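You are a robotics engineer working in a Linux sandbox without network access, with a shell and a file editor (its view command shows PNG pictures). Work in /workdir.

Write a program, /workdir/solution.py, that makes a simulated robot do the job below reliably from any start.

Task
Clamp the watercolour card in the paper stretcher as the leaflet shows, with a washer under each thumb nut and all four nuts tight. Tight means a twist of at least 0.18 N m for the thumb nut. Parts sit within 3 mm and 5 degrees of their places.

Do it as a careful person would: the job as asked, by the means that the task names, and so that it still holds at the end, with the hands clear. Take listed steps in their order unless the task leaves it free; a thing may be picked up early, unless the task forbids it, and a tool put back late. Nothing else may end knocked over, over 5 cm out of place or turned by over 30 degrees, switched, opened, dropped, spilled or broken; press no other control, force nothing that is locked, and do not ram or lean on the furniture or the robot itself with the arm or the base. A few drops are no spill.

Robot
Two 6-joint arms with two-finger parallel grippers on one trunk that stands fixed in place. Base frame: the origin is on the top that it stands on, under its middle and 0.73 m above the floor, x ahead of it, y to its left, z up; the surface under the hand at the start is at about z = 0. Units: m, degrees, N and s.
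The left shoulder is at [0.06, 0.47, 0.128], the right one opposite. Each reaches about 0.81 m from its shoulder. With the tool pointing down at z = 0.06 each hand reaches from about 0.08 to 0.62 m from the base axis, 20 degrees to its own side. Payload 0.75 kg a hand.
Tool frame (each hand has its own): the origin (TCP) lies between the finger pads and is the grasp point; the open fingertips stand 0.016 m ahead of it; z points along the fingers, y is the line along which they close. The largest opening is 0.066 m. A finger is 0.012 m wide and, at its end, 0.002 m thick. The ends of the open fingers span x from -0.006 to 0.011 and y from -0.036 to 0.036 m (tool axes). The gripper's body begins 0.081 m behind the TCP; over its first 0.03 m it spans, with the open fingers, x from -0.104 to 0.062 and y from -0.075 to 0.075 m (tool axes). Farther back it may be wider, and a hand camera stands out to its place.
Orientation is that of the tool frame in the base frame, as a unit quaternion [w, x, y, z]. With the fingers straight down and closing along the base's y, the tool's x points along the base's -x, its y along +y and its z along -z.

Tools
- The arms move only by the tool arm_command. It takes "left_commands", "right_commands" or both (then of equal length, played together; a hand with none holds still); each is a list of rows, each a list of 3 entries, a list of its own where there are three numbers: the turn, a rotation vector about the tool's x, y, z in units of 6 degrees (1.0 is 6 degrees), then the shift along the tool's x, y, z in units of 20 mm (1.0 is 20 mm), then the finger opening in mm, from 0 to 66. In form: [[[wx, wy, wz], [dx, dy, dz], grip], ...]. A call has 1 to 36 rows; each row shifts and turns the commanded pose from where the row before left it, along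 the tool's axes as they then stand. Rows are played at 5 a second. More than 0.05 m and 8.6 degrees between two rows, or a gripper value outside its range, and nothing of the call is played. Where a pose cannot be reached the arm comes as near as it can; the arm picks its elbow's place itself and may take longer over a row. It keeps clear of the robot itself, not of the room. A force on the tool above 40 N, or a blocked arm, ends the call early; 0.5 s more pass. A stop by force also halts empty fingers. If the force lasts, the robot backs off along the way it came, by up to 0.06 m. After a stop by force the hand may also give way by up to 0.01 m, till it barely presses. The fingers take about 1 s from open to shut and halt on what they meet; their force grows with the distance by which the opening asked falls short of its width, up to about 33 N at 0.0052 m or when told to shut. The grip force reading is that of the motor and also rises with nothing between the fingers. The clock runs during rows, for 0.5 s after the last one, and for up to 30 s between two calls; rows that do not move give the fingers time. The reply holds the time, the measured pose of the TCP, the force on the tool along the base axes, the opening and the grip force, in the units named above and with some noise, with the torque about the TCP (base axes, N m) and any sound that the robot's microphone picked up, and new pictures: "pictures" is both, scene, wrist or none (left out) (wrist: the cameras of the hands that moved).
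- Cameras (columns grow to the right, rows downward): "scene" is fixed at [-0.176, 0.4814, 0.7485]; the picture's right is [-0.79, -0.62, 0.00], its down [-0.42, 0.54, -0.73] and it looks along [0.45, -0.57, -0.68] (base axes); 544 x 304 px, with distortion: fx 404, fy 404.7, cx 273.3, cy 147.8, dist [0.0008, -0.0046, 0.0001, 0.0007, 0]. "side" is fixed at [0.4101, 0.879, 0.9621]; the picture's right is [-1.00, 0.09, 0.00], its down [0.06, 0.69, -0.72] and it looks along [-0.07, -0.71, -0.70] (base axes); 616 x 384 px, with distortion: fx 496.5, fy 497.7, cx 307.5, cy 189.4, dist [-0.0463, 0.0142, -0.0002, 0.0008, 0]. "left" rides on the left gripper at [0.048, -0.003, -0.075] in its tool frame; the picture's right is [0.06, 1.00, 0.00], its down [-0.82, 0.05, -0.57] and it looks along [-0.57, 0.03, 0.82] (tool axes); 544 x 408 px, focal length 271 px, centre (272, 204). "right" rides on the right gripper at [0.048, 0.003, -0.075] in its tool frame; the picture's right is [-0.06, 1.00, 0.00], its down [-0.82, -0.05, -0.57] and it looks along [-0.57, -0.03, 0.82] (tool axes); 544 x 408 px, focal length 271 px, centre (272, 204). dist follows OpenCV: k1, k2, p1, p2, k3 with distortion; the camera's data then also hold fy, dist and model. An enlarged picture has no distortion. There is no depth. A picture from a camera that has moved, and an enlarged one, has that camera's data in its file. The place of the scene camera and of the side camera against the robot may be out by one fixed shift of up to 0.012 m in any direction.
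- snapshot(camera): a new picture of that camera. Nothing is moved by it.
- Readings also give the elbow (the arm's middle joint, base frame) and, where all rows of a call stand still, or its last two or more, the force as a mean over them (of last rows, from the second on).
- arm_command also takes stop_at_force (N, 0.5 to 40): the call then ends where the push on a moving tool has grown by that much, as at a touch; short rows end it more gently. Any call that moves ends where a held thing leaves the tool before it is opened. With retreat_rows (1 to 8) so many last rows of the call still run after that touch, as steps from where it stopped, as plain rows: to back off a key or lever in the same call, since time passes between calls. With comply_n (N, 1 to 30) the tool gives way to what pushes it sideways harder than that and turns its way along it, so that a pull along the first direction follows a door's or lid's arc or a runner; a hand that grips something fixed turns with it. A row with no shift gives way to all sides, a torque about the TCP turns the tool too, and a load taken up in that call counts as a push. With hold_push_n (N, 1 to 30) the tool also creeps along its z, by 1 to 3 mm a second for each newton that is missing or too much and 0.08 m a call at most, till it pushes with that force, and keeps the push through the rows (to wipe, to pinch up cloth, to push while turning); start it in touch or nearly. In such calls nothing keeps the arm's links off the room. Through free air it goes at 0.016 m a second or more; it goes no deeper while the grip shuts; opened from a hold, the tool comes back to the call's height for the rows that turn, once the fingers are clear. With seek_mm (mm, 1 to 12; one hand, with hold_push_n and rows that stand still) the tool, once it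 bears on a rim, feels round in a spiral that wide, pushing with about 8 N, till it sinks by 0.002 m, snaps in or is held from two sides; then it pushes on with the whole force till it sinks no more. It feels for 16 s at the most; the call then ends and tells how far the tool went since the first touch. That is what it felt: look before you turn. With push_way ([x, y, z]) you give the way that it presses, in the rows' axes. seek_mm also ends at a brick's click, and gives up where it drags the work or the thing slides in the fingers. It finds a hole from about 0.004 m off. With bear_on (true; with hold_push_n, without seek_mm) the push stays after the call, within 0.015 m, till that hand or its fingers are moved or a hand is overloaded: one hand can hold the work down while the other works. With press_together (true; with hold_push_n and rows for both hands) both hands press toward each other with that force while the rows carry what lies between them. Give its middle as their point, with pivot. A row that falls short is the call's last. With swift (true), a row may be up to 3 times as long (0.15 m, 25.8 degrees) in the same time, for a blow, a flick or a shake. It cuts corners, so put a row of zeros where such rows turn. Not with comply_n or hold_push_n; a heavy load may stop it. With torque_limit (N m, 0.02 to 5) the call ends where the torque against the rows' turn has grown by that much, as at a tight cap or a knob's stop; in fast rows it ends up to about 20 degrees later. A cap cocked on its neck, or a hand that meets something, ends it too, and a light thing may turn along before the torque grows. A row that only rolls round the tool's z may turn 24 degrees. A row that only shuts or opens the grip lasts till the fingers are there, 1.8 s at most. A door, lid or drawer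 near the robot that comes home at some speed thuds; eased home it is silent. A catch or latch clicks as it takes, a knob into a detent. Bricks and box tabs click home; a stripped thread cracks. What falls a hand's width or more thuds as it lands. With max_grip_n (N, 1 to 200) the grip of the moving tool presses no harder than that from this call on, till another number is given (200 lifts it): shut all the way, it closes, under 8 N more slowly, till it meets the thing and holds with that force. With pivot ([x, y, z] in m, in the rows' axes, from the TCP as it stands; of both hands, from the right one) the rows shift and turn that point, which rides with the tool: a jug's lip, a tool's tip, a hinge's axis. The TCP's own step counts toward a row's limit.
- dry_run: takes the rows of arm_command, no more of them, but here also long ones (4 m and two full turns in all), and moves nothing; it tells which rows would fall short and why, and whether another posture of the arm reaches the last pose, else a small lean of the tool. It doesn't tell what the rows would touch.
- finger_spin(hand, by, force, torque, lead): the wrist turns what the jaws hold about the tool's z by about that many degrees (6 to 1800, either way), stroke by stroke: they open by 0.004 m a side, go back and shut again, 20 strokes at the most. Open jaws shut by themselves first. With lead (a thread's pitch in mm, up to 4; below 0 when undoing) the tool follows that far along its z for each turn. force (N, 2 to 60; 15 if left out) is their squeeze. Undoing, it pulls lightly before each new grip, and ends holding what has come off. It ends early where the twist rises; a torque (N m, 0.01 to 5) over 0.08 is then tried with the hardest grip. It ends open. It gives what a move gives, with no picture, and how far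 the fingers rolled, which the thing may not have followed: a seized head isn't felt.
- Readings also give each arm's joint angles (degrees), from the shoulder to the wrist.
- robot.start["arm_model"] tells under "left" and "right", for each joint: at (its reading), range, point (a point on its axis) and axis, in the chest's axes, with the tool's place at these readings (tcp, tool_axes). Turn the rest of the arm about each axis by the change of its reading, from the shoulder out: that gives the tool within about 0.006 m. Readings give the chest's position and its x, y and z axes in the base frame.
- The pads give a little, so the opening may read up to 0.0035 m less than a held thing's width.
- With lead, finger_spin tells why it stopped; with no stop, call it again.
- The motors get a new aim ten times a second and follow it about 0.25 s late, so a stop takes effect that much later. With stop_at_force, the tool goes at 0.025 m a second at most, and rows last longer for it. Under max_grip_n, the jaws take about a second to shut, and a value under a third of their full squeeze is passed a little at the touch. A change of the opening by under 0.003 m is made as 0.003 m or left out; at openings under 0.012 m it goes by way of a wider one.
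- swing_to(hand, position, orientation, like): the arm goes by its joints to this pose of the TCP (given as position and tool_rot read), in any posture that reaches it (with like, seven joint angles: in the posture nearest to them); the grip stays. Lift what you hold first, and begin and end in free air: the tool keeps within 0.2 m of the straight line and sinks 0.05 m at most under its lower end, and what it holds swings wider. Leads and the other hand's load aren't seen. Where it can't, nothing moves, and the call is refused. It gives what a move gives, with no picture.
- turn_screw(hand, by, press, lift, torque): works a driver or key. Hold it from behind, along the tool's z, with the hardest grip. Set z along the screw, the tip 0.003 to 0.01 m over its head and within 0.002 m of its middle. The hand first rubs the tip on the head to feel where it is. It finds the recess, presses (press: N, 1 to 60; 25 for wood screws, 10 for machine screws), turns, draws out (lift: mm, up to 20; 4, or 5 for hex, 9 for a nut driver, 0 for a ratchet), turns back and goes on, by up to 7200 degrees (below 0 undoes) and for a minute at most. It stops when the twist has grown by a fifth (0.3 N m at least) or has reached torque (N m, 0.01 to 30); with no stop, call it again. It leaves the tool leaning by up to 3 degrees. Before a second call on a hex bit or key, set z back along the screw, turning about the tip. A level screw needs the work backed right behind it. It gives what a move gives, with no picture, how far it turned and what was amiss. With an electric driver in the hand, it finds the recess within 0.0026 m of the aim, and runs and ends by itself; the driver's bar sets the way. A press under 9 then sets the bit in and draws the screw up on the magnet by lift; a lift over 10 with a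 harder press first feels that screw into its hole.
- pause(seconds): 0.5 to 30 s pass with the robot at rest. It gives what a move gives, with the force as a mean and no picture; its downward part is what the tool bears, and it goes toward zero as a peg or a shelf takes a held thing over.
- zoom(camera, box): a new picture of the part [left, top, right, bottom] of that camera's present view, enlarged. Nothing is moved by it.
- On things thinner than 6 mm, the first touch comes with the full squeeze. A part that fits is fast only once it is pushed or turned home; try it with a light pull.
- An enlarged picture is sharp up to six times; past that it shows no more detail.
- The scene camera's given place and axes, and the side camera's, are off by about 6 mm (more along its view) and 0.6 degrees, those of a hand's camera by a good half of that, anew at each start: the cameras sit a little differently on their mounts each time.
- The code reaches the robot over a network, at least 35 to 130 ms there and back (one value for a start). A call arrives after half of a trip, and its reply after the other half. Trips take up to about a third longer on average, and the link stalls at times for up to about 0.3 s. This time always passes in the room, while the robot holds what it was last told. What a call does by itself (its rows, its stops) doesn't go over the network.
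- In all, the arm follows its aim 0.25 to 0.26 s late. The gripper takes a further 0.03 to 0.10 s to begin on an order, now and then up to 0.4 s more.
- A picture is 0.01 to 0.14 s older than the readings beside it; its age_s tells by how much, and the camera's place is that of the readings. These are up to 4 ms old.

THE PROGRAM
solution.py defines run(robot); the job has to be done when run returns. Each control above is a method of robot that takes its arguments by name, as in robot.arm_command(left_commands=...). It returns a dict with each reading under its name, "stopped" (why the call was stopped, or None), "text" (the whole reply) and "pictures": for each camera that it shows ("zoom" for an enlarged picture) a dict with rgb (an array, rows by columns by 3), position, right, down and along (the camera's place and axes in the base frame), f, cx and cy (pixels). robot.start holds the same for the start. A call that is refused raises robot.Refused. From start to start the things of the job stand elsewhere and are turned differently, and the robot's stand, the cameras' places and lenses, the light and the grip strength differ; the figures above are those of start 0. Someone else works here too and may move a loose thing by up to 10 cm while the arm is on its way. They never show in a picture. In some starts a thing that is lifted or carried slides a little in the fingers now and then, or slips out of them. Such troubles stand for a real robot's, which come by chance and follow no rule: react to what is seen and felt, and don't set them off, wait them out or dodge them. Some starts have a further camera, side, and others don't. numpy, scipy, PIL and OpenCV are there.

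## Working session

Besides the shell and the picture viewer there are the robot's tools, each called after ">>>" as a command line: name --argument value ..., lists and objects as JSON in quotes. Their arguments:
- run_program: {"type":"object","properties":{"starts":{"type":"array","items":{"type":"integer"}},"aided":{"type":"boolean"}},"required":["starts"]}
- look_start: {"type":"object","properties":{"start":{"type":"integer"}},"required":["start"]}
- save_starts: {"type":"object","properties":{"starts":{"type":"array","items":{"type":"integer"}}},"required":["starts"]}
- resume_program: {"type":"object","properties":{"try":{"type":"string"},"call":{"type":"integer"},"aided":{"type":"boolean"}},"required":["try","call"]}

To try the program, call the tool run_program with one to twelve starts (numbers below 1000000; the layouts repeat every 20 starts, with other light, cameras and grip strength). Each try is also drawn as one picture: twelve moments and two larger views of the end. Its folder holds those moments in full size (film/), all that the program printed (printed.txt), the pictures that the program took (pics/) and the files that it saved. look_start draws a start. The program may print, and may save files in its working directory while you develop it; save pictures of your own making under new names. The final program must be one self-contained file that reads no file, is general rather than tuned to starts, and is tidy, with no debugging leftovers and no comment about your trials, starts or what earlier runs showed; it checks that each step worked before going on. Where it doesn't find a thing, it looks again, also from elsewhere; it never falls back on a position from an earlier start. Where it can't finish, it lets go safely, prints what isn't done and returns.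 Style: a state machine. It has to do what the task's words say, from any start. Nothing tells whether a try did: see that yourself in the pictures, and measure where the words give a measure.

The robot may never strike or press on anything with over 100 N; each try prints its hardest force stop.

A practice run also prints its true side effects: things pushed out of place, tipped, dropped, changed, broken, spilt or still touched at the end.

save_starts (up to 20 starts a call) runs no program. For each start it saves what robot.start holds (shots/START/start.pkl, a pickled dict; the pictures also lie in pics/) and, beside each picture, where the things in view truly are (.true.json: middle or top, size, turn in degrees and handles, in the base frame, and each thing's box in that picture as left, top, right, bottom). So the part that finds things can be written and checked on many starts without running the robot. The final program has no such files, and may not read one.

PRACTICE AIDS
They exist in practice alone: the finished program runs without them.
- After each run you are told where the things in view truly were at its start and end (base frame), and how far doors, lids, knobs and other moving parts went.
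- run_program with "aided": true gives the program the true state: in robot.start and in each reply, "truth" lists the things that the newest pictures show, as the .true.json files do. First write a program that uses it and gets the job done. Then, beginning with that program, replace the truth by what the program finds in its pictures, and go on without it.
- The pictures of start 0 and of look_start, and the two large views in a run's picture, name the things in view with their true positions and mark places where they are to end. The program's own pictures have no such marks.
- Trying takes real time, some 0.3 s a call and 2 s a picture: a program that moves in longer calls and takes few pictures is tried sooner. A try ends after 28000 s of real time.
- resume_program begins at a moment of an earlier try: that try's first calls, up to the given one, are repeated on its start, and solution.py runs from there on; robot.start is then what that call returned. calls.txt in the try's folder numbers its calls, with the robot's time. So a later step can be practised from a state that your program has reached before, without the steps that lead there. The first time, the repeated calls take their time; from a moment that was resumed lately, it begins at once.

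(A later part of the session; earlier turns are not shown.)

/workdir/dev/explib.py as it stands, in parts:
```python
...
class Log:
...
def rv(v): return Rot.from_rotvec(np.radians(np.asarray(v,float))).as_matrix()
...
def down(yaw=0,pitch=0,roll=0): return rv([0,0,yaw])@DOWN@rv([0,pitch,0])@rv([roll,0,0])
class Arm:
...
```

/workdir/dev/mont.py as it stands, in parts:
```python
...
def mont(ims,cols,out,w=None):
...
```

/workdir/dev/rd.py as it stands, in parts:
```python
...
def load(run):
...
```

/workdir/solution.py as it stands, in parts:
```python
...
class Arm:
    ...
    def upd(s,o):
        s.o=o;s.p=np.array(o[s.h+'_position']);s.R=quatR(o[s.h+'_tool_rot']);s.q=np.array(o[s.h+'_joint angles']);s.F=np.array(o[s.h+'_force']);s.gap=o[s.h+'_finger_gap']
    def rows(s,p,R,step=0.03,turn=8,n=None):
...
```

View /workdir/dev/m.png

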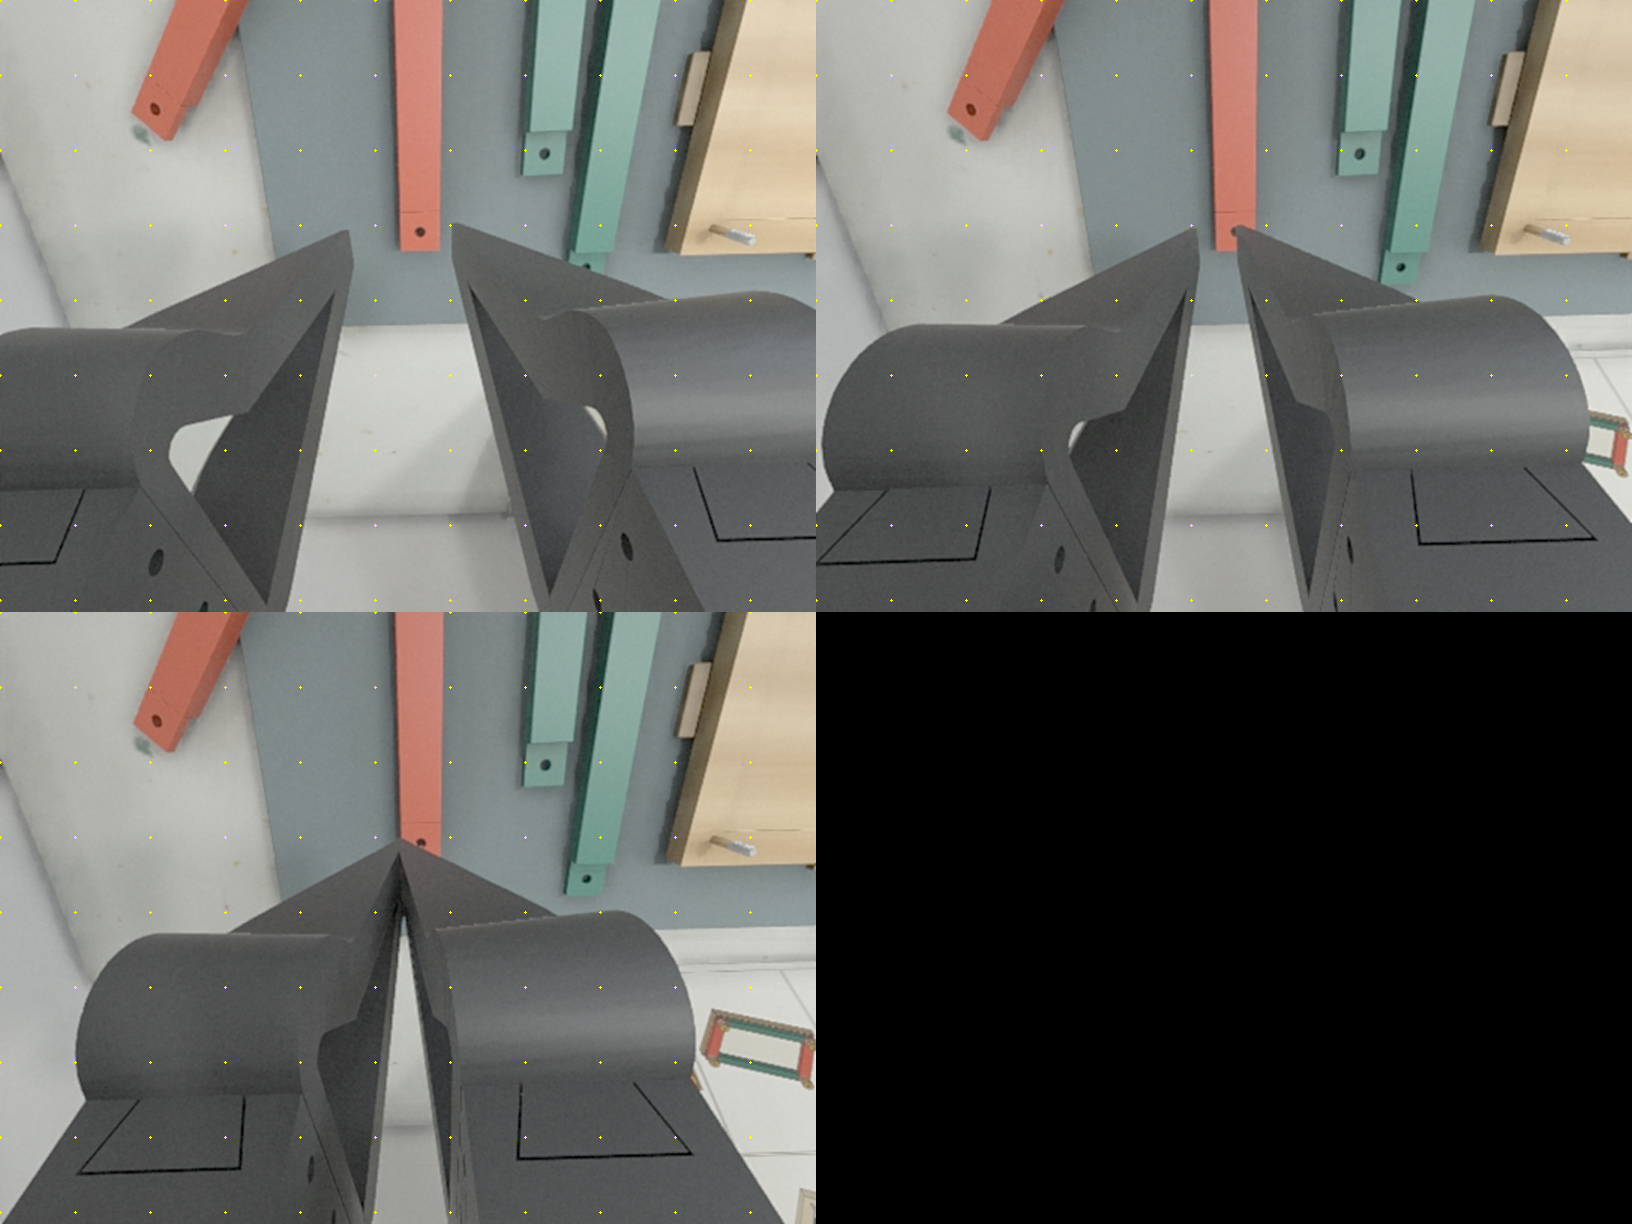

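```bash
cd /workdir; cat dev/explib.py > solution.py; cat >> solution.py <<'E'
def run(robot):
    robot=Log(robot)
    rng=np.random.default_rng(1)
    L=Arm(robot,'left');R=Arm(robot,'right')
    yb=-0.058
    def go(A,p,Rm,**k):
        o=A.go(p,Rm,**k)
        if 'out of reach' in o['text']:
            A.cp=A.p.copy();A.cR=A.R.copy();print('short',p)
        return o
    L.go([0.3,0.3,0.25],down(-30))
    for A,sg in ((R,-1),(L,1)):
        for g in (26,66):
            A.grip=g;go(A,A.cp,A.cR,still=3,pictures='wrist')
        for i in range(36):
            yaw=rng.choice([0,90,45,135,180,-45])*-sg
            if yaw==180*-sg: yaw=170*-sg
            f=rv([0,0,yaw])@np.array([1.,0,0])
            z=rng.uniform(0.11,0.22)
            for t in range(100):
                p=np.array([0.36,yb,z])-f*rng.uniform(0.0,0.14)+np.r_[rng.uniform(-0.07,0.07,2),0]
                if np.hypot(p[0]-0.06,p[1]-0.47*sg)<0.53 and p[0]>0.22 and p[0]<0.45:break
            else: continue
            Rm=down(yaw,rng.choice([0,0,0,15,-15]),rng.choice([0,0,0,8,-8]))
            go(A,p,Rm,still=2,pictures='wrist')
            if i%6==0:
                for d in ([0.012,0,0],[-0.024,0,0],[0.012,0.012,0],[0,-0.024,0],[0,0.012,0.012]):
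                    go(A,A.cp+d,A.cR,still=2,pictures='wrist')
        go(A,[0.3,0.3*sg,0.25],down(-30*sg))
E
```

```text
(no output)
```

>>> run_program --starts '[0,3,6]'

```text
start 0: the program ran to its end; ended at 275 s after 126 calls; force stops 0; side effects: none; picture: runs/005_start0/film.png
truly, at the start (base frame, m): watercolour card middle [0.42, 0.222, 0.041], turned -90.0 degrees; long clamp bar middle [0.36, -0.243, 0.02], turned 0.0 degrees; short clamp bar middle [0.36, -0.363, 0.02], turned 0.0 degrees; long clamp bar middle [0.282, -0.285, 0.02], turned -179.0 degrees; short clamp bar middle [0.303, -0.471, 0.02], turned 139.0 degrees; washer middle [0.3, 0.307, 0.022], turned -90.0 degrees; washer middle [0.3, 0.25, 0.022], turned -90.0 degrees; washer middle [0.3, 0.193, 0.022], turned -90.0 degrees; washer middle [0.3, 0.136, 0.022], turned -90.0 degrees; thumb nut middle [0.185, -0.024, 0.008], turned -5.0 degrees; thumb nut middle [0.186, 0.149, 0.011], turned -155.0 degrees; thumb nut middle [0.202, -0.095, 0.02], turned 50.0 degrees; thumb nut middle [0.51, 0.069, 0.02], turned 65.0 degrees; stretcher base middle [0.36, -0.058, 0.041], turned -90.0 degrees; stretcher parts board middle [0.36, -0.058, 0.02], turned -90.0 degrees; brush handle middle [0.33, 0.417, 0.053], turned -90.0 degrees
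truly, at the end (base frame, m): watercolour card middle [0.42, 0.222, 0.041], turned -90.0 degrees; long clamp bar middle [0.36, -0.243, 0.02], turned 0.0 degrees; short clamp bar middle [0.36, -0.363, 0.02], turned 0.0 degrees; long clamp bar middle [0.282, -0.285, 0.02], turned -179.0 degrees; short clamp bar middle [0.303, -0.471, 0.02], turned 139.0 degrees; washer middle [0.3, 0.307, 0.022], turned -90.0 degrees; washer middle [0.3, 0.25, 0.022], turned -90.0 degrees; washer middle [0.3, 0.193, 0.022], turned -90.0 degrees; washer middle [0.3, 0.136, 0.022], turned -90.0 degrees; thumb nut middle [0.185, -0.024, 0.008], turned -5.0 degrees; thumb nut middle [0.186, 0.149, 0.011], turned -155.0 degrees; thumb nut middle [0.202, -0.095, 0.02], turned 50.0 degrees; thumb nut middle [0.51, 0.069, 0.02], turned 65.0 degrees; brush handle middle [0.33, 0.417, 0.053], turned -90.0 degrees; brush head middle [0.25, 0.417, 0.041], turned -90.0 degrees; water pot middle [0.33, 0.497, 0.036], turned -90.0 degrees
short [ 0.42684357 -0.09554764  0.11689897]
short [ 0.28162719 -0.02099375  0.1529082 ]
short [ 0.30569376 -0.01975234  0.21870408]
short [ 0.2573089  -0.00129964  0.16429287]
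short [ 0.42259509 -0.13428702  0.16906693]
short [ 0.29629711 -0.00281027  0.21708051]
short [0.32511425 0.00978133 0.17824771]
short [ 0.3037 -0.0012  0.1735]
short [ 0.22117232 -0.01318468  0.1833541 ]
short [ 0.2143 -0.0099  0.1795]
short [0.29145336 0.00485793 0.15008982]
short [0.29189473 0.09085884 0.1532156 ]

start 3: the program ran to its end; ended at 270 s after 126 calls; force stops 0; side effects: none; picture: runs/005_start3/film.png
truly, at the start (base frame, m): watercolour card middle [0.42, 0.222, 0.041], turned -90.0 degrees; long clamp bar middle [0.36, -0.243, 0.02], turned 0.0 degrees; short clamp bar middle [0.36, -0.363, 0.02], turned 0.0 degrees; long clamp bar middle [0.36, -0.303, 0.02], turned 0.0 degrees; short clamp bar middle [0.354, -0.438, 0.02], turned 6.0 degrees; washer middle [0.3, 0.307, 0.022], turned -90.0 degrees; washer middle [0.3, 0.25, 0.022], turned -90.0 degrees; washer middle [0.3, 0.193, 0.022], turned -90.0 degrees; washer middle [0.3, 0.136, 0.022], turned -90.0 degrees; thumb nut middle [0.171, 0.274, 0.008], turned 37.0 degrees; thumb nut middle [0.221, -0.026, 0.02], turned -147.0 degrees; thumb nut middle [0.149, 0.168, 0.008], turned -117.0 degrees; thumb nut middle [0.468, 0.103, 0.02], turned 119.0 degrees; stretcher base middle [0.36, -0.058, 0.041], turned -90.0 degrees; stretcher parts board middle [0.36, -0.058, 0.02], turned -90.0 degrees; brush handle middle [0.33, 0.417, 0.053], turned -90.0 degrees
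truly, at the end (base frame, m): watercolour card middle [0.42, 0.222, 0.041], turned -90.0 degrees; long clamp bar middle [0.36, -0.243, 0.02], turned 0.0 degrees; short clamp bar middle [0.36, -0.363, 0.02], turned 0.0 degrees; long clamp bar middle [0.36, -0.303, 0.02], turned 0.0 degrees; short clamp bar middle [0.354, -0.438, 0.02], turned 6.0 degrees; washer middle [0.3, 0.307, 0.022], turned -90.0 degrees; washer middle [0.3, 0.25, 0.022], turned -90.0 degrees; washer middle [0.3, 0.193, 0.022], turned -90.0 degrees; washer middle [0.3, 0.136, 0.022], turned -90.0 degrees; thumb nut middle [0.171, 0.274, 0.008], turned 37.0 degrees; thumb nut middle [0.221, -0.026, 0.02], turned -147.0 degrees; thumb nut middle [0.149, 0.168, 0.008], turned -117.0 degrees; thumb nut middle [0.468, 0.103, 0.02], turned 119.0 degrees; brush head middle [0.25, 0.417, 0.041], turned -90.0 degrees; water pot middle [0.33, 0.497, 0.036], turned -90.0 degrees; water pot lid middle [0.25, 0.497, 0.018], turned -90.0 degrees
short [ 0.42684357 -0.09554764  0.11689897]
short [ 0.28162719 -0.02099375  0.1529082 ]
short [ 0.30569376 -0.01975234  0.21870408]
short [ 0.2573089  -0.00129964  0.16429287]
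short [ 0.42259509 -0.13428702  0.16906693]
short [ 0.29629711 -0.00281027  0.21708051]
short [0.32511425 0.00978133 0.17824771]
short [ 0.3025 -0.0026  0.1773]
short [ 0.22117232 -0.01318468  0.1833541 ]
short [ 0.2143 -0.0097  0.176 ]
short [0.29145336 0.00485793 0.15008982]
short [0.29189473 0.09085884 0.1532156 ]

start 6: the program ran to its end; ended at 269 s after 126 calls; force stops 0; side effects: none; picture: runs/005_start6/film.png
truly, at the start (base frame, m): watercolour card middle [0.42, 0.222, 0.041], turned -90.0 degrees; long clamp bar middle [0.36, -0.243, 0.02], turned 0.0 degrees; short clamp bar middle [0.303, -0.356, 0.02], turned 6.0 degrees; long clamp bar middle [0.31, -0.295, 0.02], turned -177.0 degrees; short clamp bar middle [0.382, -0.466, 0.02], turned -161.0 degrees; washer middle [0.3, 0.307, 0.022], turned -90.0 degrees; washer middle [0.3, 0.25, 0.022], turned -90.0 degrees; washer middle [0.3, 0.193, 0.022], turned -90.0 degrees; washer middle [0.3, 0.136, 0.022], turned -90.0 degrees; thumb nut middle [0.141, 0.158, 0.008], turned 87.0 degrees; thumb nut middle [0.513, 0.103, 0.02], turned -143.0 degrees; thumb nut middle [0.176, 0.241, 0.008], turned 35.0 degrees; thumb nut middle [0.208, -0.076, 0.02], turned 141.0 degrees; stretcher base middle [0.36, -0.058, 0.041], turned -90.0 degrees; stretcher parts board middle [0.36, -0.058, 0.02], turned -90.0 degrees; brush handle middle [0.33, 0.417, 0.053], turned -90.0 degrees
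truly, at the end (base frame, m): watercolour card middle [0.42, 0.222, 0.041], turned -90.0 degrees; long clamp bar middle [0.36, -0.243, 0.02], turned 0.0 degrees; short clamp bar middle [0.303, -0.356, 0.02], turned 6.0 degrees; long clamp bar middle [0.31, -0.295, 0.02], turned -177.0 degrees; short clamp bar middle [0.382, -0.466, 0.02], turned -161.0 degrees; washer middle [0.3, 0.307, 0.022], turned -90.0 degrees; washer middle [0.3, 0.25, 0.022], turned -90.0 degrees; washer middle [0.3, 0.193, 0.022], turned -90.0 degrees; washer middle [0.3, 0.136, 0.022], turned -90.0 degrees; thumb nut middle [0.141, 0.158, 0.008], turned 87.0 degrees; thumb nut middle [0.513, 0.103, 0.02], turned -143.0 degrees; thumb nut middle [0.176, 0.241, 0.008], turned 35.0 degrees; thumb nut middle [0.208, -0.076, 0.02], turned 141.0 degrees; brush handle middle [0.33, 0.417, 0.053], turned -90.0 degrees; brush head middle [0.25, 0.417, 0.041], turned -90.0 degrees; water pot middle [0.33, 0.497, 0.036], turned -90.0 degrees
short [ 0.42684357 -0.09554764  0.11689897]
short [ 0.28162719 -0.02099375  0.1529082 ]
short [ 0.30569376 -0.01975234  0.21870408]
short [ 0.2573089  -0.00129964  0.16429287]
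short [ 0.42259509 -0.13428702  0.16906693]
short [ 0.29629711 -0.00281027  0.21708051]
short [0.32511425 0.00978133 0.17824771]
short [ 0.3031 -0.0014  0.1781]
short [ 0.22117232 -0.01318468  0.1833541 ]
short [ 0.2143 -0.0082  0.1779]
short [0.29145336 0.00485793 0.15008982]
short [0.29189473 0.09085884 0.1532156 ]
```

```bash
cd /workdir; mkdir -p dev/src; cat > dev/src/10_geometry.py <<'E'
# ---------------------------------------------------------------- geometry

UP = np.array([0.0, 0.0, 1.0])


def unit(v):
    v = np.asarray(v, float)
    return v / max(np.linalg.norm(v), 1e-12)


def turn(vector):
    """Rotation matrix of a rotation vector in radians."""
    return cv2.Rodrigues(np.asarray(vector, float))[0]


def about(axis, degrees):
    return turn(unit(axis) * np.radians(degrees))


def rotvec(matrix):
    return Rotation.from_matrix(matrix).as_rotvec()


def angle_between(a, b):
    return np.degrees(np.arccos(np.clip(unit(a) @ unit(b), -1, 1)))


def swing(a, b):
    """The least rotation that takes direction a to direction b."""
    axis = np.cross(a, b)
    if np.linalg.norm(axis) < 1e-9:
        axis = np.cross(a, [0.3, 0.5, 0.8])
    return about(axis, angle_between(a, b))


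def pose(position=(0, 0, 0), axes=None):
    matrix = np.eye(4)
    matrix[:3, 3] = position
    if axes is not None:
        matrix[:3, :3] = axes
    return matrix


def inverse(matrix):
    return pose(-matrix[:3, :3].T @ matrix[:3, 3], matrix[:3, :3].T)


def apply(matrix, points):
    return np.asarray(points, float) @ matrix[:3, :3].T + matrix[:3, 3]


def moved(matrix, step):
    """The pose turned about its own origin by step[:3] and shifted by step[3:] (outer axes)."""
    return pose(matrix[:3, 3] + step[3:], turn(step[:3]) @ matrix[:3, :3])


def shifted(matrix, shift):
    return pose(matrix[:3, 3] + shift, matrix[:3, :3])


def difference(a, b):
    """The step for which moved(b, step) is a."""
    return np.r_[rotvec(a[:3, :3] @ b[:3, :3].T), a[:3, 3] - b[:3, 3]]


def heading(vector):
    return np.degrees(np.arctan2(vector[1], vector[0]))


def wrap(degrees, period=360):
    return (degrees + period / 2) % period - period / 2


def spread(degrees, metres, origin=None, pivot=None):
    """Covariance of a pose at origin that may turn about pivot and may shift."""
    sigma = np.r_[np.radians(np.broadcast_to(degrees, 3)), np.broadcast_to(metres, 3)]
    carry = np.eye(6)
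    if pivot is not None:
        carry[3:, :3] = np.cross(np.eye(3), np.asarray(origin) - pivot).T
    return carry @ np.diag(sigma ** 2) @ carry.T


E
cat > dev/src/20_shapes.py <<'E'
# ---------------------------------------------------------------- shapes of the parts

class Shape:
    """A rigid thing as points on its edges, and as boxes and upright cylinders that hide things.

    Each point carries the normals of the two faces that meet there, and a colour.
    """

    def __init__(self):
        self.points = np.zeros((0, 3))
        self.first = np.zeros((0, 3))
        self.second = np.zeros((0, 3))
        self.colours = np.zeros(0, "U8")
        self.weights = np.zeros(0)
        self.boxes = []
        self.cylinders = []

    def add(self, points, first, second, colour, weight=1.0):
        count = len(points)
        self.points = np.r_[self.points, points]
        self.first = np.r_[self.first, np.broadcast_to(first, (count, 3))]
        self.second = np.r_[self.second, np.broadcast_to(second, (count, 3))]
        self.colours = np.r_[self.colours, [colour] * count]
        self.weights = np.r_[self.weights, [weight] * count]

    def line(self, start, end, first, second, colour, pitch, weight=1.0):
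        start, end = np.array(start, float), np.array(end, float)
        count = max(1, round(np.linalg.norm(end - start) / pitch))
        share = (np.arange(count)[:, None] + 0.5) / count
        self.add(start + share * (end - start), first, second, colour, weight)

    def ring(self, centre, radius, facing, colour, count, hole=False, weight=1.0):
        angles = 2 * np.pi * (np.arange(count) + 0.5) / count
        outward = np.c_[np.cos(angles), np.sin(angles), np.zeros(count)]
        self.add(centre + radius * outward, facing * UP, -outward if hole else outward, colour, weight)

    def prism(self, outline, half_width, colour, pitch, foot=1.0):
        """The edges of an anticlockwise outline in (x, z), drawn out along y."""
        corners = [np.array([x, 0.0, z]) for x, z in outline]
        side = np.array([0.0, 1.0, 0.0])
        for before, here, after in zip(corners[-1:] + corners, corners, corners[1:] + corners[:1]):
            last, face = np.cross(unit(here - before), -side), np.cross(unit(after - here), -side)
            for sign in (-1, 1):
                offset = sign * half_width * side
                self.line(here + offset, after + offset, face, sign * side, colour, pitch,
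                          foot if face[2] < -0.5 else 1.0)
            if last @ (after - here) < 0:
                self.line(here - half_width * side, here + half_width * side, last, face, colour,
                          min(pitch, half_width / 4), foot if min(last[2], face[2]) < -0.5 else 1.0)

    def box(self, centre, half):
        self.boxes.append((np.array(centre, float), np.array(half, float)))

    def hides(self, eye, points):
        """Which points lie behind the solid as seen from the eye (all in the shape's frame)."""
        way = points - eye
        way = np.where(np.abs(way) < 1e-9, 1e-9, way)
        hidden = np.zeros(len(points), bool)
        for centre, half in self.boxes:
            low, high = (centre - half + SKIN - eye) / way, (centre + half - SKIN - eye) / way
            enter, leave = np.minimum(low, high).max(1), np.maximum(low, high).min(1)
            hidden |= (enter < leave) & (enter < 1) & (leave > 0)
        for x, y, radius, bottom, top, _ in self.cylinders:
            start = eye[:2] - (x, y)
            square = (way[:, :2] ** 2).sum(1)
            middle = -(way[:, :2] @ start) / square
            room = middle ** 2 - (start @ start - (radius - SKIN) ** 2) / square
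            half = np.sqrt(np.maximum(room, 0))
            low, high = (bottom + SKIN - eye[2]) / way[:, 2], (top - SKIN - eye[2]) / way[:, 2]
            enter = np.maximum(middle - half, np.minimum(low, high))
            leave = np.minimum(middle + half, np.maximum(low, high))
            hidden |= (room > 0) & (enter < leave) & (enter < 1) & (leave > 0)
        return hidden

    def edges(self, eye):
        """The edge points that the eye sees: place, direction, way into the face, and kind."""
        sight = eye - self.points
        sight /= np.linalg.norm(sight, axis=1)[:, None]
        one, two = (self.first * sight).sum(1), (self.second * sight).sum(1)
        inward = -np.where((one > two)[:, None], self.second, self.first)
        crease = np.minimum(one, two) > 0.03
        keep = np.maximum(one, two) > 0.1
        found = [self.points, np.cross(self.first, self.second), inward, crease, self.colours, self.weights]
        found = [part[keep] for part in found]
        for x, y, radius, bottom, top, colour in self.cylinders:
            flat = np.r_[eye[:2] - (x, y), 0.0]
            if colour is None or np.linalg.norm(flat) < 1.5 * radius:
                continue
            count = max(2, round((top - bottom) / 0.002))
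            heights = bottom + (top - bottom) * (np.arange(count) + 0.5) / count
            for sign in (-1, 1):
                out = turn(sign * UP * np.arccos(radius / np.linalg.norm(flat))) @ unit(flat)
                extra = [np.array([x, y, 0.0]) + radius * out + heights[:, None] * UP,
                         np.tile(UP, (count, 1)), np.tile(-out, (count, 1)),
                         np.zeros(count, bool), np.array([colour] * count), np.ones(count)]
                found = [np.concatenate(pair) for pair in zip(found, extra)]
        seen = ~self.hides(eye, found[0])
        return [part[seen] for part in found]


def slab_shape(half, top, bottom, colour, pitch, foot=0.3):
    shape = Shape()
    shape.prism([(-half[0], bottom), (half[0], bottom), (half[0], top), (-half[0], top)],
                half[1], colour, pitch, foot)
    shape.box([0, 0, (top + bottom) / 2], [half[0], half[1], (top - bottom) / 2])
    return shape


def base_shape():
    """Origin in the middle of the top face, the long side along y."""
    shape = slab_shape(BASE_HALF, 0.0, -BASE_THICK, "wood", 0.005)
    for x, y, _ in STUDS:
        shape.cylinders.append((x, y, STUD_RADIUS, 0.0, STUD_HEIGHT, None))
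    return shape


def bar_shape(span, colour, tabs):
    """Origin in the middle, the holes along x; tabs is +1 with the end tabs flush on top, else -1."""
    end, step, half = span / 2 + BAR_WIDTH / 2, span / 2 - BAR_WIDTH / 2 - LAP_PLAY, BAR_THICK / 2
    outline = [(-end, -half), (end, -half), (end, 0), (step, 0), (step, half),
               (-step, half), (-step, 0), (-end, 0)]
    if tabs > 0:
        outline = [(-x, -z) for x, z in outline]
    shape = Shape()
    shape.prism(outline, BAR_WIDTH / 2, colour, 0.004, 0.6)
    shape.box([0, 0, 0], [step, BAR_WIDTH / 2, half])
    shape.box([0, 0, tabs * half / 2], [end, BAR_WIDTH / 2, half / 2])
    for x in (-span / 2, span / 2):
        for facing in (-1, 1):
            centre = np.array([x, 0, (tabs + facing) * half / 2])
            shape.ring(centre, BAR_HOLE, facing, colour, 14, hole=True)
    return shape


def nut_shape():
    """Origin in the middle of its height, the boss downward."""
    shape = Shape()
    top, neck = NUT_HEIGHT / 2, NUT_HEIGHT / 2 - NUT_HEAD
    shape.ring(top * UP, NUT_RADIUS, 1, "brass", 48)
    shape.ring(neck * UP, NUT_RADIUS, -1, "brass", 48, weight=0.7)
    shape.ring(-top * UP, NUT_BOSS, -1, "brass", 28, weight=0.7)
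    shape.ring(top * UP, NUT_HOLE, 1, "brass", 20, hole=True)
    shape.ring(-top * UP, NUT_HOLE, -1, "brass", 20, hole=True)
    shape.cylinders = [(0, 0, NUT_RADIUS, neck, top, "brass"), (0, 0, NUT_BOSS, -top, neck, "brass")]
    return shape


def washer_shape():
    shape = Shape()
    half = WASHER_THICK / 2
    for facing in (-1, 1):
        shape.ring(facing * half * UP, WASHER_RADIUS, facing, "dark", 48)
        shape.ring(facing * half * UP, WASHER_HOLE, facing, "dark", 20, hole=True, weight=0.5)
    shape.cylinders = [(0, 0, WASHER_RADIUS, -half, half, "dark")]
    return shape


E
cat > dev/src/00_head.py <<'E'
"""Clamp the watercolour card in the paper stretcher."""

import cv2
import numpy as np
from scipy.spatial.transform import Rotation

# Sizes of the kit (m).
SKIN = 0.0003
BOARD_TOP = 0.012
BOARD_HALF = (0.16, 0.41)
BASE_HALF = (0.100, 0.130)
BASE_THICK = 0.020
STUD_RADIUS = 0.003
STUD_HEIGHT = 0.037
LONG_SPAN = 0.226
SHORT_SPAN = 0.164
STUDS = np.array([[x * SHORT_SPAN / 2, y * LONG_SPAN / 2, 0.0] for x in (-1, 1) for y in (-1, 1)])
BAR_WIDTH = 0.026
BAR_THICK = 0.016
BAR_HOLE = 0.00375
LAP_PLAY = 0.0005
CARD_HALF = (0.074, 0.105)
CARD_THICK = 0.002
WASHER_RADIUS = 0.010
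WASHER_HOLE = 0.0035
WASHER_THICK = 0.004
NUT_RADIUS = 0.0128
NUT_BOSS = 0.007
NUT_HOLE = 0.003
NUT_HEIGHT = 0.016
NUT_HEAD = 0.012


E
cat > dev/src/30_vision.py <<'E'
# ---------------------------------------------------------------- pictures

def ramp(value, low, high):
    return np.clip((value - low) / (high - low), 0, 1)


def white_gains(rgb):
    """Channel gains that make the bright, nearly neutral pixels of a picture grey."""
    pixels = rgb[::3, ::3].reshape(-1, 3).astype(float) + 2
    tint = np.log(pixels[:, ::2] / pixels[:, 1:2])
    pale = (np.abs(tint).max(1) < 0.2) & (pixels[:, 1] > 130) & (pixels.max(1) < 245)
    if pale.sum() < 300:
        return None
    red, blue = np.exp(-np.median(tint[pale], 0))
    return np.array([red, 1.0, blue])


class View:
    """A picture with its camera's pose, and a likelihood map for each colour of the kit."""

    def __init__(self, picture, gains, camera=None):
        rgb = np.asarray(picture["rgb"])
        self.focal = np.array([picture["f"], picture.get("fy", picture["f"])], float)
        self.centre = np.array([picture["cx"], picture["cy"]], float) - 0.5
        if picture.get("dist") is not None:
            lens = np.array([[self.focal[0], 0, self.centre[0]], [0, self.focal[1], self.centre[1]], [0, 0, 1]])
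            rgb = cv2.undistort(rgb, lens, np.asarray(picture["dist"], float))
        self.camera = picture_pose(picture) if camera is None else camera
        self.glare = ramp(rgb[..., :2].min(2).astype(np.float32), 225, 245)
        self.image = cv2.GaussianBlur(rgb.astype(np.float32), (0, 0), 0.6) * gains.astype(np.float32)
        self.height, self.width = rgb.shape[:2]
        self.blind = np.zeros((self.height, self.width), np.uint8)
        self.maps = {}

    def likely(self, colour):
        if colour not in self.maps:
            self.maps[colour] = self.colour_map(colour).astype(np.float32)
        return self.maps[colour]

    def colour_map(self, colour):
        soft = cv2.GaussianBlur(self.image, (0, 0), 0.7) + 5
        level = soft.max(2)
        red, blue = np.log(soft[..., 0] / soft[..., 1]), np.log(soft[..., 2] / soft[..., 1])
        if colour == "green":
            return ramp(-red - blue, 0.17, 0.33) * ramp(-red, 0.1, 0.25)
        if colour == "red":
            return ramp(red + 0.4 * blue, 0.25, 0.42)
        if colour == "wood":
            return ramp(red - blue, 0.14, 0.3) * ramp(red + 0.4 * blue, 0.42, 0.25)
        if colour == "brass":
            return ramp(-blue, 0.5, 0.7) * ramp(red, 0.6, 0.45)
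        if colour == "board":
            return ramp(blue - red, 0.04, 0.11) * ramp(-red - blue, 0.33, 0.17)
        if colour == "white":
            return ramp(np.abs(red - blue), 0.25, 0.15) * ramp(blue - red, 0.13, 0.07) * ramp(level, 60, 100)
        if colour == "dark":
            return ramp(blue - red, 0.13, 0.06) * ramp(red - blue, 0.25, 0.15) * ramp(level, 170, 120)
        if colour == "black":
            return ramp(level, 90, 55)
        return np.ones_like(level)

    def project(self, points):
        local = apply(inverse(self.camera), points)
        return self.centre + self.focal * local[..., :2] / np.maximum(local[..., 2:], 1e-3)

    def ray(self, pixels):
        flat = (np.asarray(pixels, float) - self.centre) / self.focal
        return np.concatenate([flat, np.ones_like(flat[..., :1])], -1) @ self.camera[:3, :3].T

    def on_plane(self, pixels, height):
        rays = self.ray(pixels)
        return self.camera[:3, 3] + rays * (height - self.camera[2, 3]) / np.minimum(rays[..., 2:], -1e-3)

    def shows(self, pixels, margin=3):
        inside = ((pixels >= margin) & (pixels <= (self.width - 1 - margin, self.height - 1 - margin))).all(-1)
        spots = np.where(inside[..., None], np.round(pixels), 0).astype(int)
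        return inside & (self.blind[spots[..., 1], spots[..., 0]] == 0)

    def sample(self, plane, pixels):
        pixels = np.clip(pixels, -1e4, 1e4).astype(np.float32)
        return cv2.remap(plane, pixels[..., 0], pixels[..., 1], cv2.INTER_LINEAR,
                         borderMode=cv2.BORDER_REPLICATE)


def picture_pose(picture):
    axes = np.array([picture["right"], picture["down"], picture["along"]], float).T
    return pose(picture["position"], Rotation.from_matrix(axes).as_matrix())


class Trace:
    """The edges that a view offers near the outline of a shape: a few candidates for each point."""

    CANDIDATES = 3

    def __init__(self, view, shape, place, reach, others=()):
        self.view = view
        eye = view.camera[:3, 3]
        points, along, inward, crease, colours, weights = shape.edges(apply(inverse(place), eye))
        world = apply(place, points)
        pixels = view.project(world)
        keep = view.shows(pixels) & (apply(inverse(view.camera), world)[:, 2] > 0.01)
        for other, other_place in others:
            back = inverse(other_place)
            keep &= ~other.hides(apply(back, eye), apply(back, world))
        self.points, self.weights = points[keep], weights[keep]
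        if not keep.any():
            return
        pixels, crease, colours = pixels[keep], crease[keep], colours[keep]
        tangent = view.project(apply(place, self.points + 1e-4 * along[keep])) - pixels
        tangent /= np.linalg.norm(tangent, axis=1)[:, None] + 1e-12
        normal = tangent[:, ::-1] * (1, -1)
        into = view.project(apply(place, self.points + 1e-4 * inward[keep])) - pixels
        normal *= np.where((into * normal).sum(1) > 0, -1, 1)[:, None]
        steps = np.arange(-reach - 3, reach + 4)
        lines = pixels[:, None] + steps[None, :, None] * normal[:, None]
        profile = sum(view.sample(view.image, lines + side * tangent[:, None]) for side in (-1, 0, 1)) / 3
        inside = np.zeros(lines.shape[:2])
        for colour in set(colours):
            inside[colours == colour] = view.sample(view.likely(colour), lines[colours == colour])
        slope = np.linalg.norm(profile[:, 4:-2] - profile[:, 2:-4], axis=2)
        contrast = slope / (np.linalg.norm(profile[:, 3:-3], axis=2) + 40)
        before, after = (inside[:, :-6] + inside[:, 1:-5]) / 2, (inside[:, 5:-1] + inside[:, 6:]) / 2
        score = np.sqrt(np.minimum(contrast, 0.3) / 0.3) * ramp(contrast, 0.015, 0.04) * before
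        score *= np.where(crease[:, None], 0.6 + 0.4 * after, 1 - 0.6 * after)
        score *= view.shows(lines[:, 3:-3], 1)
        peak = (slope[:, 1:-1] >= slope[:, :-2]) & (slope[:, 1:-1] > slope[:, 2:])
        score = score[:, 1:-1] * peak
        best = np.argsort(-score, 1)[:, :self.CANDIDATES]
        left, middle, right = (np.take_along_axis(slope, best + k, 1) for k in range(3))
        fine = np.clip(0.5 * (left - right) / np.minimum(left - 2 * middle + right, -1e-6), -0.5, 0.5)
        self.normal = normal
        self.scores = np.take_along_axis(score, best, 1)
        self.targets = (pixels * normal).sum(1)[:, None] + best + 1 - reach + fine

    def match(self, place, width):
        """For each point: the miss in pixels, how much it counts, and its change with the pose."""
        view = self.view
        world = apply(place, self.points)
        local = apply(inverse(view.camera), world)
        depth = np.maximum(local[:, 2], 1e-3)
        pixels = view.centre + view.focal * local[:, :2] / depth[:, None]
        misses = self.targets - (pixels * self.normal).sum(1)[:, None]
        trust = self.scores * np.exp(-0.5 * (misses / width) ** 2)
        best = trust.argmax(1)[:, None]
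        scaled = self.normal * view.focal / depth[:, None]
        pull = np.c_[scaled, -(scaled * local[:, :2]).sum(1) / depth] @ view.camera[:3, :3].T
        slopes = np.c_[np.cross(world - place[:3, 3], pull), pull]
        return (np.take_along_axis(misses, best, 1)[:, 0],
                np.take_along_axis(trust, best, 1)[:, 0] * self.weights, slopes)


class Fit:
    """The pose of a shape that brings its edges onto those of a view, given a guess and its spread."""

    POINTS_ALIKE = 8.0

    def __init__(self, view, shape, guess, covariance, reaches=(10, 5, 3), others=()):
        self.place, self.support, self.count = guess, 0.0, 0
        self.information = np.zeros((6, 6))
        prior = np.linalg.inv(covariance)
        for reach in reaches:
            trace = Trace(view, shape, self.place, reach, others)
            self.count = len(trace.points)
            if self.count < 6:
                self.support = 0.0
                break
            for width in np.array([0.6, 0.45, 0.3, 0.25]) * reach:
                misses, trust, slopes = trace.match(self.place, width)
                weights = trust / (self.POINTS_ALIKE * (0.4 * max(width, 0.8)) ** 2)
                self.information = slopes.T @ (slopes * weights[:, None])
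                pull = slopes.T @ (weights * misses) + prior @ difference(guess, self.place)
                self.place = moved(self.place, np.linalg.solve(self.information + prior, pull))
            trust = trace.match(self.place, 0.9)[1]
            self.support = float(np.minimum(2 * trust, trace.weights).sum() / trace.weights.sum())
            self.matched = trace.points[trust > 0.2 * trace.weights]
        self.covariance = np.linalg.inv(self.information + prior)


def slide_onto(view, shape, place, reach):
    """The pose shifted across the line of sight to where the shape's outline meets its colour best."""
    points, _, inward, crease, colours, _ = shape.edges(apply(inverse(place), view.camera[:3, 3]))
    pixels = view.project(apply(place, points))
    keep = ~crease & (np.abs(pixels - view.centre) < view.centre + reach).all(1)
    if keep.sum() < 6:
        return place
    pixels = pixels[keep]
    into = view.project(apply(place, points[keep] + 1e-4 * inward[keep])) - pixels
    into *= 4 / (np.linalg.norm(into, axis=1)[:, None] + 1e-12)
    plane = cv2.GaussianBlur(view.likely(colours[0]), (0, 0), 2.5)
    grid = np.arange(-reach, reach + 1, 3)
    shifts = np.stack(np.meshgrid(grid, grid), -1).reshape(-1, 2)
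    spots = pixels[None] + shifts[:, None]
    gain = (view.sample(plane, spots + into) - view.sample(plane, spots - into)) * view.shows(spots)
    best = shifts[(gain.sum(1) - 0.002 * len(pixels) * np.linalg.norm(shifts, axis=1) / 3).argmax()]
    depth = np.median(apply(inverse(view.camera), apply(place, points[keep]))[:, 2])
    return shifted(place, view.camera[:3, :2] @ (best * depth / view.focal))


E
cat > dev/build.py <<'E'
"""build.py [extra.py ...]: dev/src/*.py (+ extras) -> dev/S.py and solution.py"""
import glob,sys
src=''.join(open(f).read() for f in sorted(glob.glob('/workdir/dev/src/*.py')))
src=src.rstrip('\n')+'\n'
open('/workdir/dev/S.py','w').write(src)
if '--lib' not in sys.argv:
    open('/workdir/solution.py','w').write(src+''.join('\n\n'+open(f).read() for f in sys.argv[1:]))
E
python3 dev/build.py --lib
cat > dev/viz.py <<'E'
import cv2,numpy as np,S
def canvas(view,scale=1,gamma=1.0):
    im=np.clip(view.image[...,::-1],0,255)
    im=(255*(im/255)**gamma).astype(np.uint8)
    if scale!=1: im=cv2.resize(im,None,fx=scale,fy=scale,interpolation=cv2.INTER_CUBIC)
    return np.ascontiguousarray(im)
def draw(im,view,shape,T,col=(0,255,255),scale=1,r=0):
    pts=shape.edges(S.apply(S.inverse(T),view.camera[:3,3]))[0]
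    dots(im,view,S.apply(T,pts),col,scale,r)
def dots(im,view,P,col=(0,255,255),scale=1,r=0):
    for u in view.project(np.atleast_2d(P)):
        if np.abs(u).max()<3000:
            u=(u+0.5)*scale-0.5
            cv2.circle(im,(int(round(u[0])),int(round(u[1]))),r,col,-1)
def label(im,t,y=14):
    cv2.putText(im,t,(3,y),0,0.45,(0,0,0),3);cv2.putText(im,t,(3,y),0,0.45,(255,255,255),1)
E
cat > dev/t_base.py <<'E'
import sys,pickle,time; sys.path.insert(0,'/workdir/dev')
from S import *; from rd import *; from viz import *; from mont import mont
np.set_printoptions(precision=1,suppress=True,linewidth=200)
base=base_shape();T0=pose([0.36,-0.058,0.032])
for run in ('005_start0','005_start3','005_start6'):
    L=load(run);ims=[];res=[]
    G={h:white_gains(L[0][2]['pictures'][h]['rgb']) for h in('left','right')}
    for i,(n,k,o) in enumerate(L):
        if run.endswith('0'):
            for l in extra(o):
                if 'reach' in l: print(l[:5],l[55:170],o[l.split()[0]+'_joint angles'])
        if i==0: continue
        for h,p in o.get('pictures',{}).items():
            v=View(p,G[h])
            cv2.fillPoly(v.blind,[np.array([[0,195],[190,148],[192,185],[105,408],[0,408]]),np.array([[544,195],[350,138],[347,175],[430,408],[544,408]])],1)
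            T=slide_onto(v,base,T0,45)
            f=Fit(v,base,T,spread(5,0.012,T[:3,3],v.camera[:3,3]),(16,10,5,3,3))
            cam=T0@inverse(f.place)@v.camera
            res.append(dict(i=i,h=h,cam=cam,read=v.camera,info=f.information,place=f.place,sup=f.support,cnt=f.count,q=o[h+'_joint angles'],F=o[h+'_force'],pos=o[h+'_position'],rot=o[h+'_tool_rot'],short='out of reach' in o['text']))
            if len(res)%10==3:
                im=canvas(v);draw(im,v,base,T0,(255,0,0));draw(im,v,base,f.place);dots(im,v,apply(f.place,np.r_[STUDS,STUDS+STUD_HEIGHT*UP]),(0,0,255),r=1);label(im,f'{i} {h} {f.support:.2f} {f.count}');ims.append(im)
    pickle.dump(res,open(f'/workdir/dev/{run}.pkl','wb'))
    print(run,np.array([r['sup'] for r in res]).round(2).tolist()[::4])
    if run.endswith('0'): mont(ims[:12],3,'/workdir/dev/m.png')
E
time python3 dev/t_base.py
```

```text
right an: row 11 (row 11: joint 6 at its end (1 is at the shoulder); short by 0.003 m and 6.0 degrees) [51.5, 23.8, 0.0, 73.5, -8.1, 70.7, 175.1]
right an: row 9 (row 9: joint 6 at its end (1 is at the shoulder); short by 0.004 m and 7.0 degrees) [55.2, 21.3, 0.0, 79.9, 1.2, 70.3, -175.1]
right an: row 1 (row 1: joint 6 at its end (1 is at the shoulder); short by 0.008 m and 8.0 degrees) [55.2, 21.2, 0.0, 80.1, 1.2, 70.1, -175.1]
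right an: row 1 (row 1: joint 6 at its end (1 is at the shoulder); short by 0.004 m and 7.0 degrees) [55.8, 19.2, 0.0, 79.3, 0.7, 72.3, -175.1]
right an: row 12 (row 12: joint 6 at its end (1 is at the shoulder); short by 0.006 m and 7.0 degrees) [47.4, 20.2, 0.0, 77.3, 5.1, 80.1, 174.9]
left  n: row 1 (row 1: the arm is stretched; short by 0.024 m and 0.0 degrees) [61.7, 54.0, 0.0, 13.8, 2.0, 119.8, 107.4]
left  n: row 1 (row 1: the arm is stretched; short by 0.005 m and 0.0 degrees) [61.8, 54.3, 0.0, 12.9, -3.0, 121.2, -109.1]
left  n: row 1 (row 1: the arm is stretched; short by 0.005 m and 0.0 degrees) [62.6, 52.0, 0.0, 17.1, -2.8, 118.9, -108.1]
left  n: row 17 (row 17: the arm would meet the robot's body; short by 0.007 m and 8.0 degrees) [76.5, 27.3, 0.0, 61.7, -14.5, 86.7, 67.9]
left  n: row 1 (row 1: the arm would meet the robot's body; short by 0.012 m and 0.0 degrees) [76.6, 28.0, 0.0, 60.6, -14.5, 86.8, 67.9]
left  n: row 10 (row 10: joint 6 at its end (1 is at the shoulder); short by 0.002 m and 8.0 degrees) [62.6, 36.2, 0.0, 48.8, 0.1, 95.8, -174.9]
left  n: row 1 (row 1: joint 6 at its end (1 is at the shoulder); short by 0.004 m and 8.0 degrees) [62.6, 36.2, 0.0, 48.8, 0.1, 95.9, -175.0]
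005_start0 [0.77, 0.98, 0.77, 0.98, 0.95, 0.97, 0.96, 0.96, 0.98, 0.96, 0.95, 0.98, 0.96, 0.98, 0.98, 0.98, 0.98, 0.94, 0.94, 0.97, 0.85, 0.95, 0.94, 0.93, 0.87, 0.94, 0.91, 0.91, 0.89, 0.8, 0.94]
005_start3 [0.82, 0.97, 0.98, 0.96, 0.92, 0.95, 0.95, 0.94, 0.98, 0.96, 0.96, 0.97, 0.95, 0.96, 0.98, 0.97, 0.98, 0.51, 0.94, 0.99, 0.93, 0.89, 0.96, 0.95, 0.95, 0.86, 0.96, 0.94, 0.9, 0.89, 0.97]
005_start6 [0.78, 0.95, 0.95, 0.69, 0.97, 0.88, 0.85, 0.89, 0.69, 0.94, 0.94, 0.75, 0.94, 0.96, 0.96, 0.82, 0.95, 0.69, 0.95, 0.98, 0.95, 0.94, 0.94, 0.96, 0.92, 0.92, 0.95, 0.95, 0.9, 0.89, 0.98]
real	0m18.549s
user	0m18.022s
sys	0m1.018s
```

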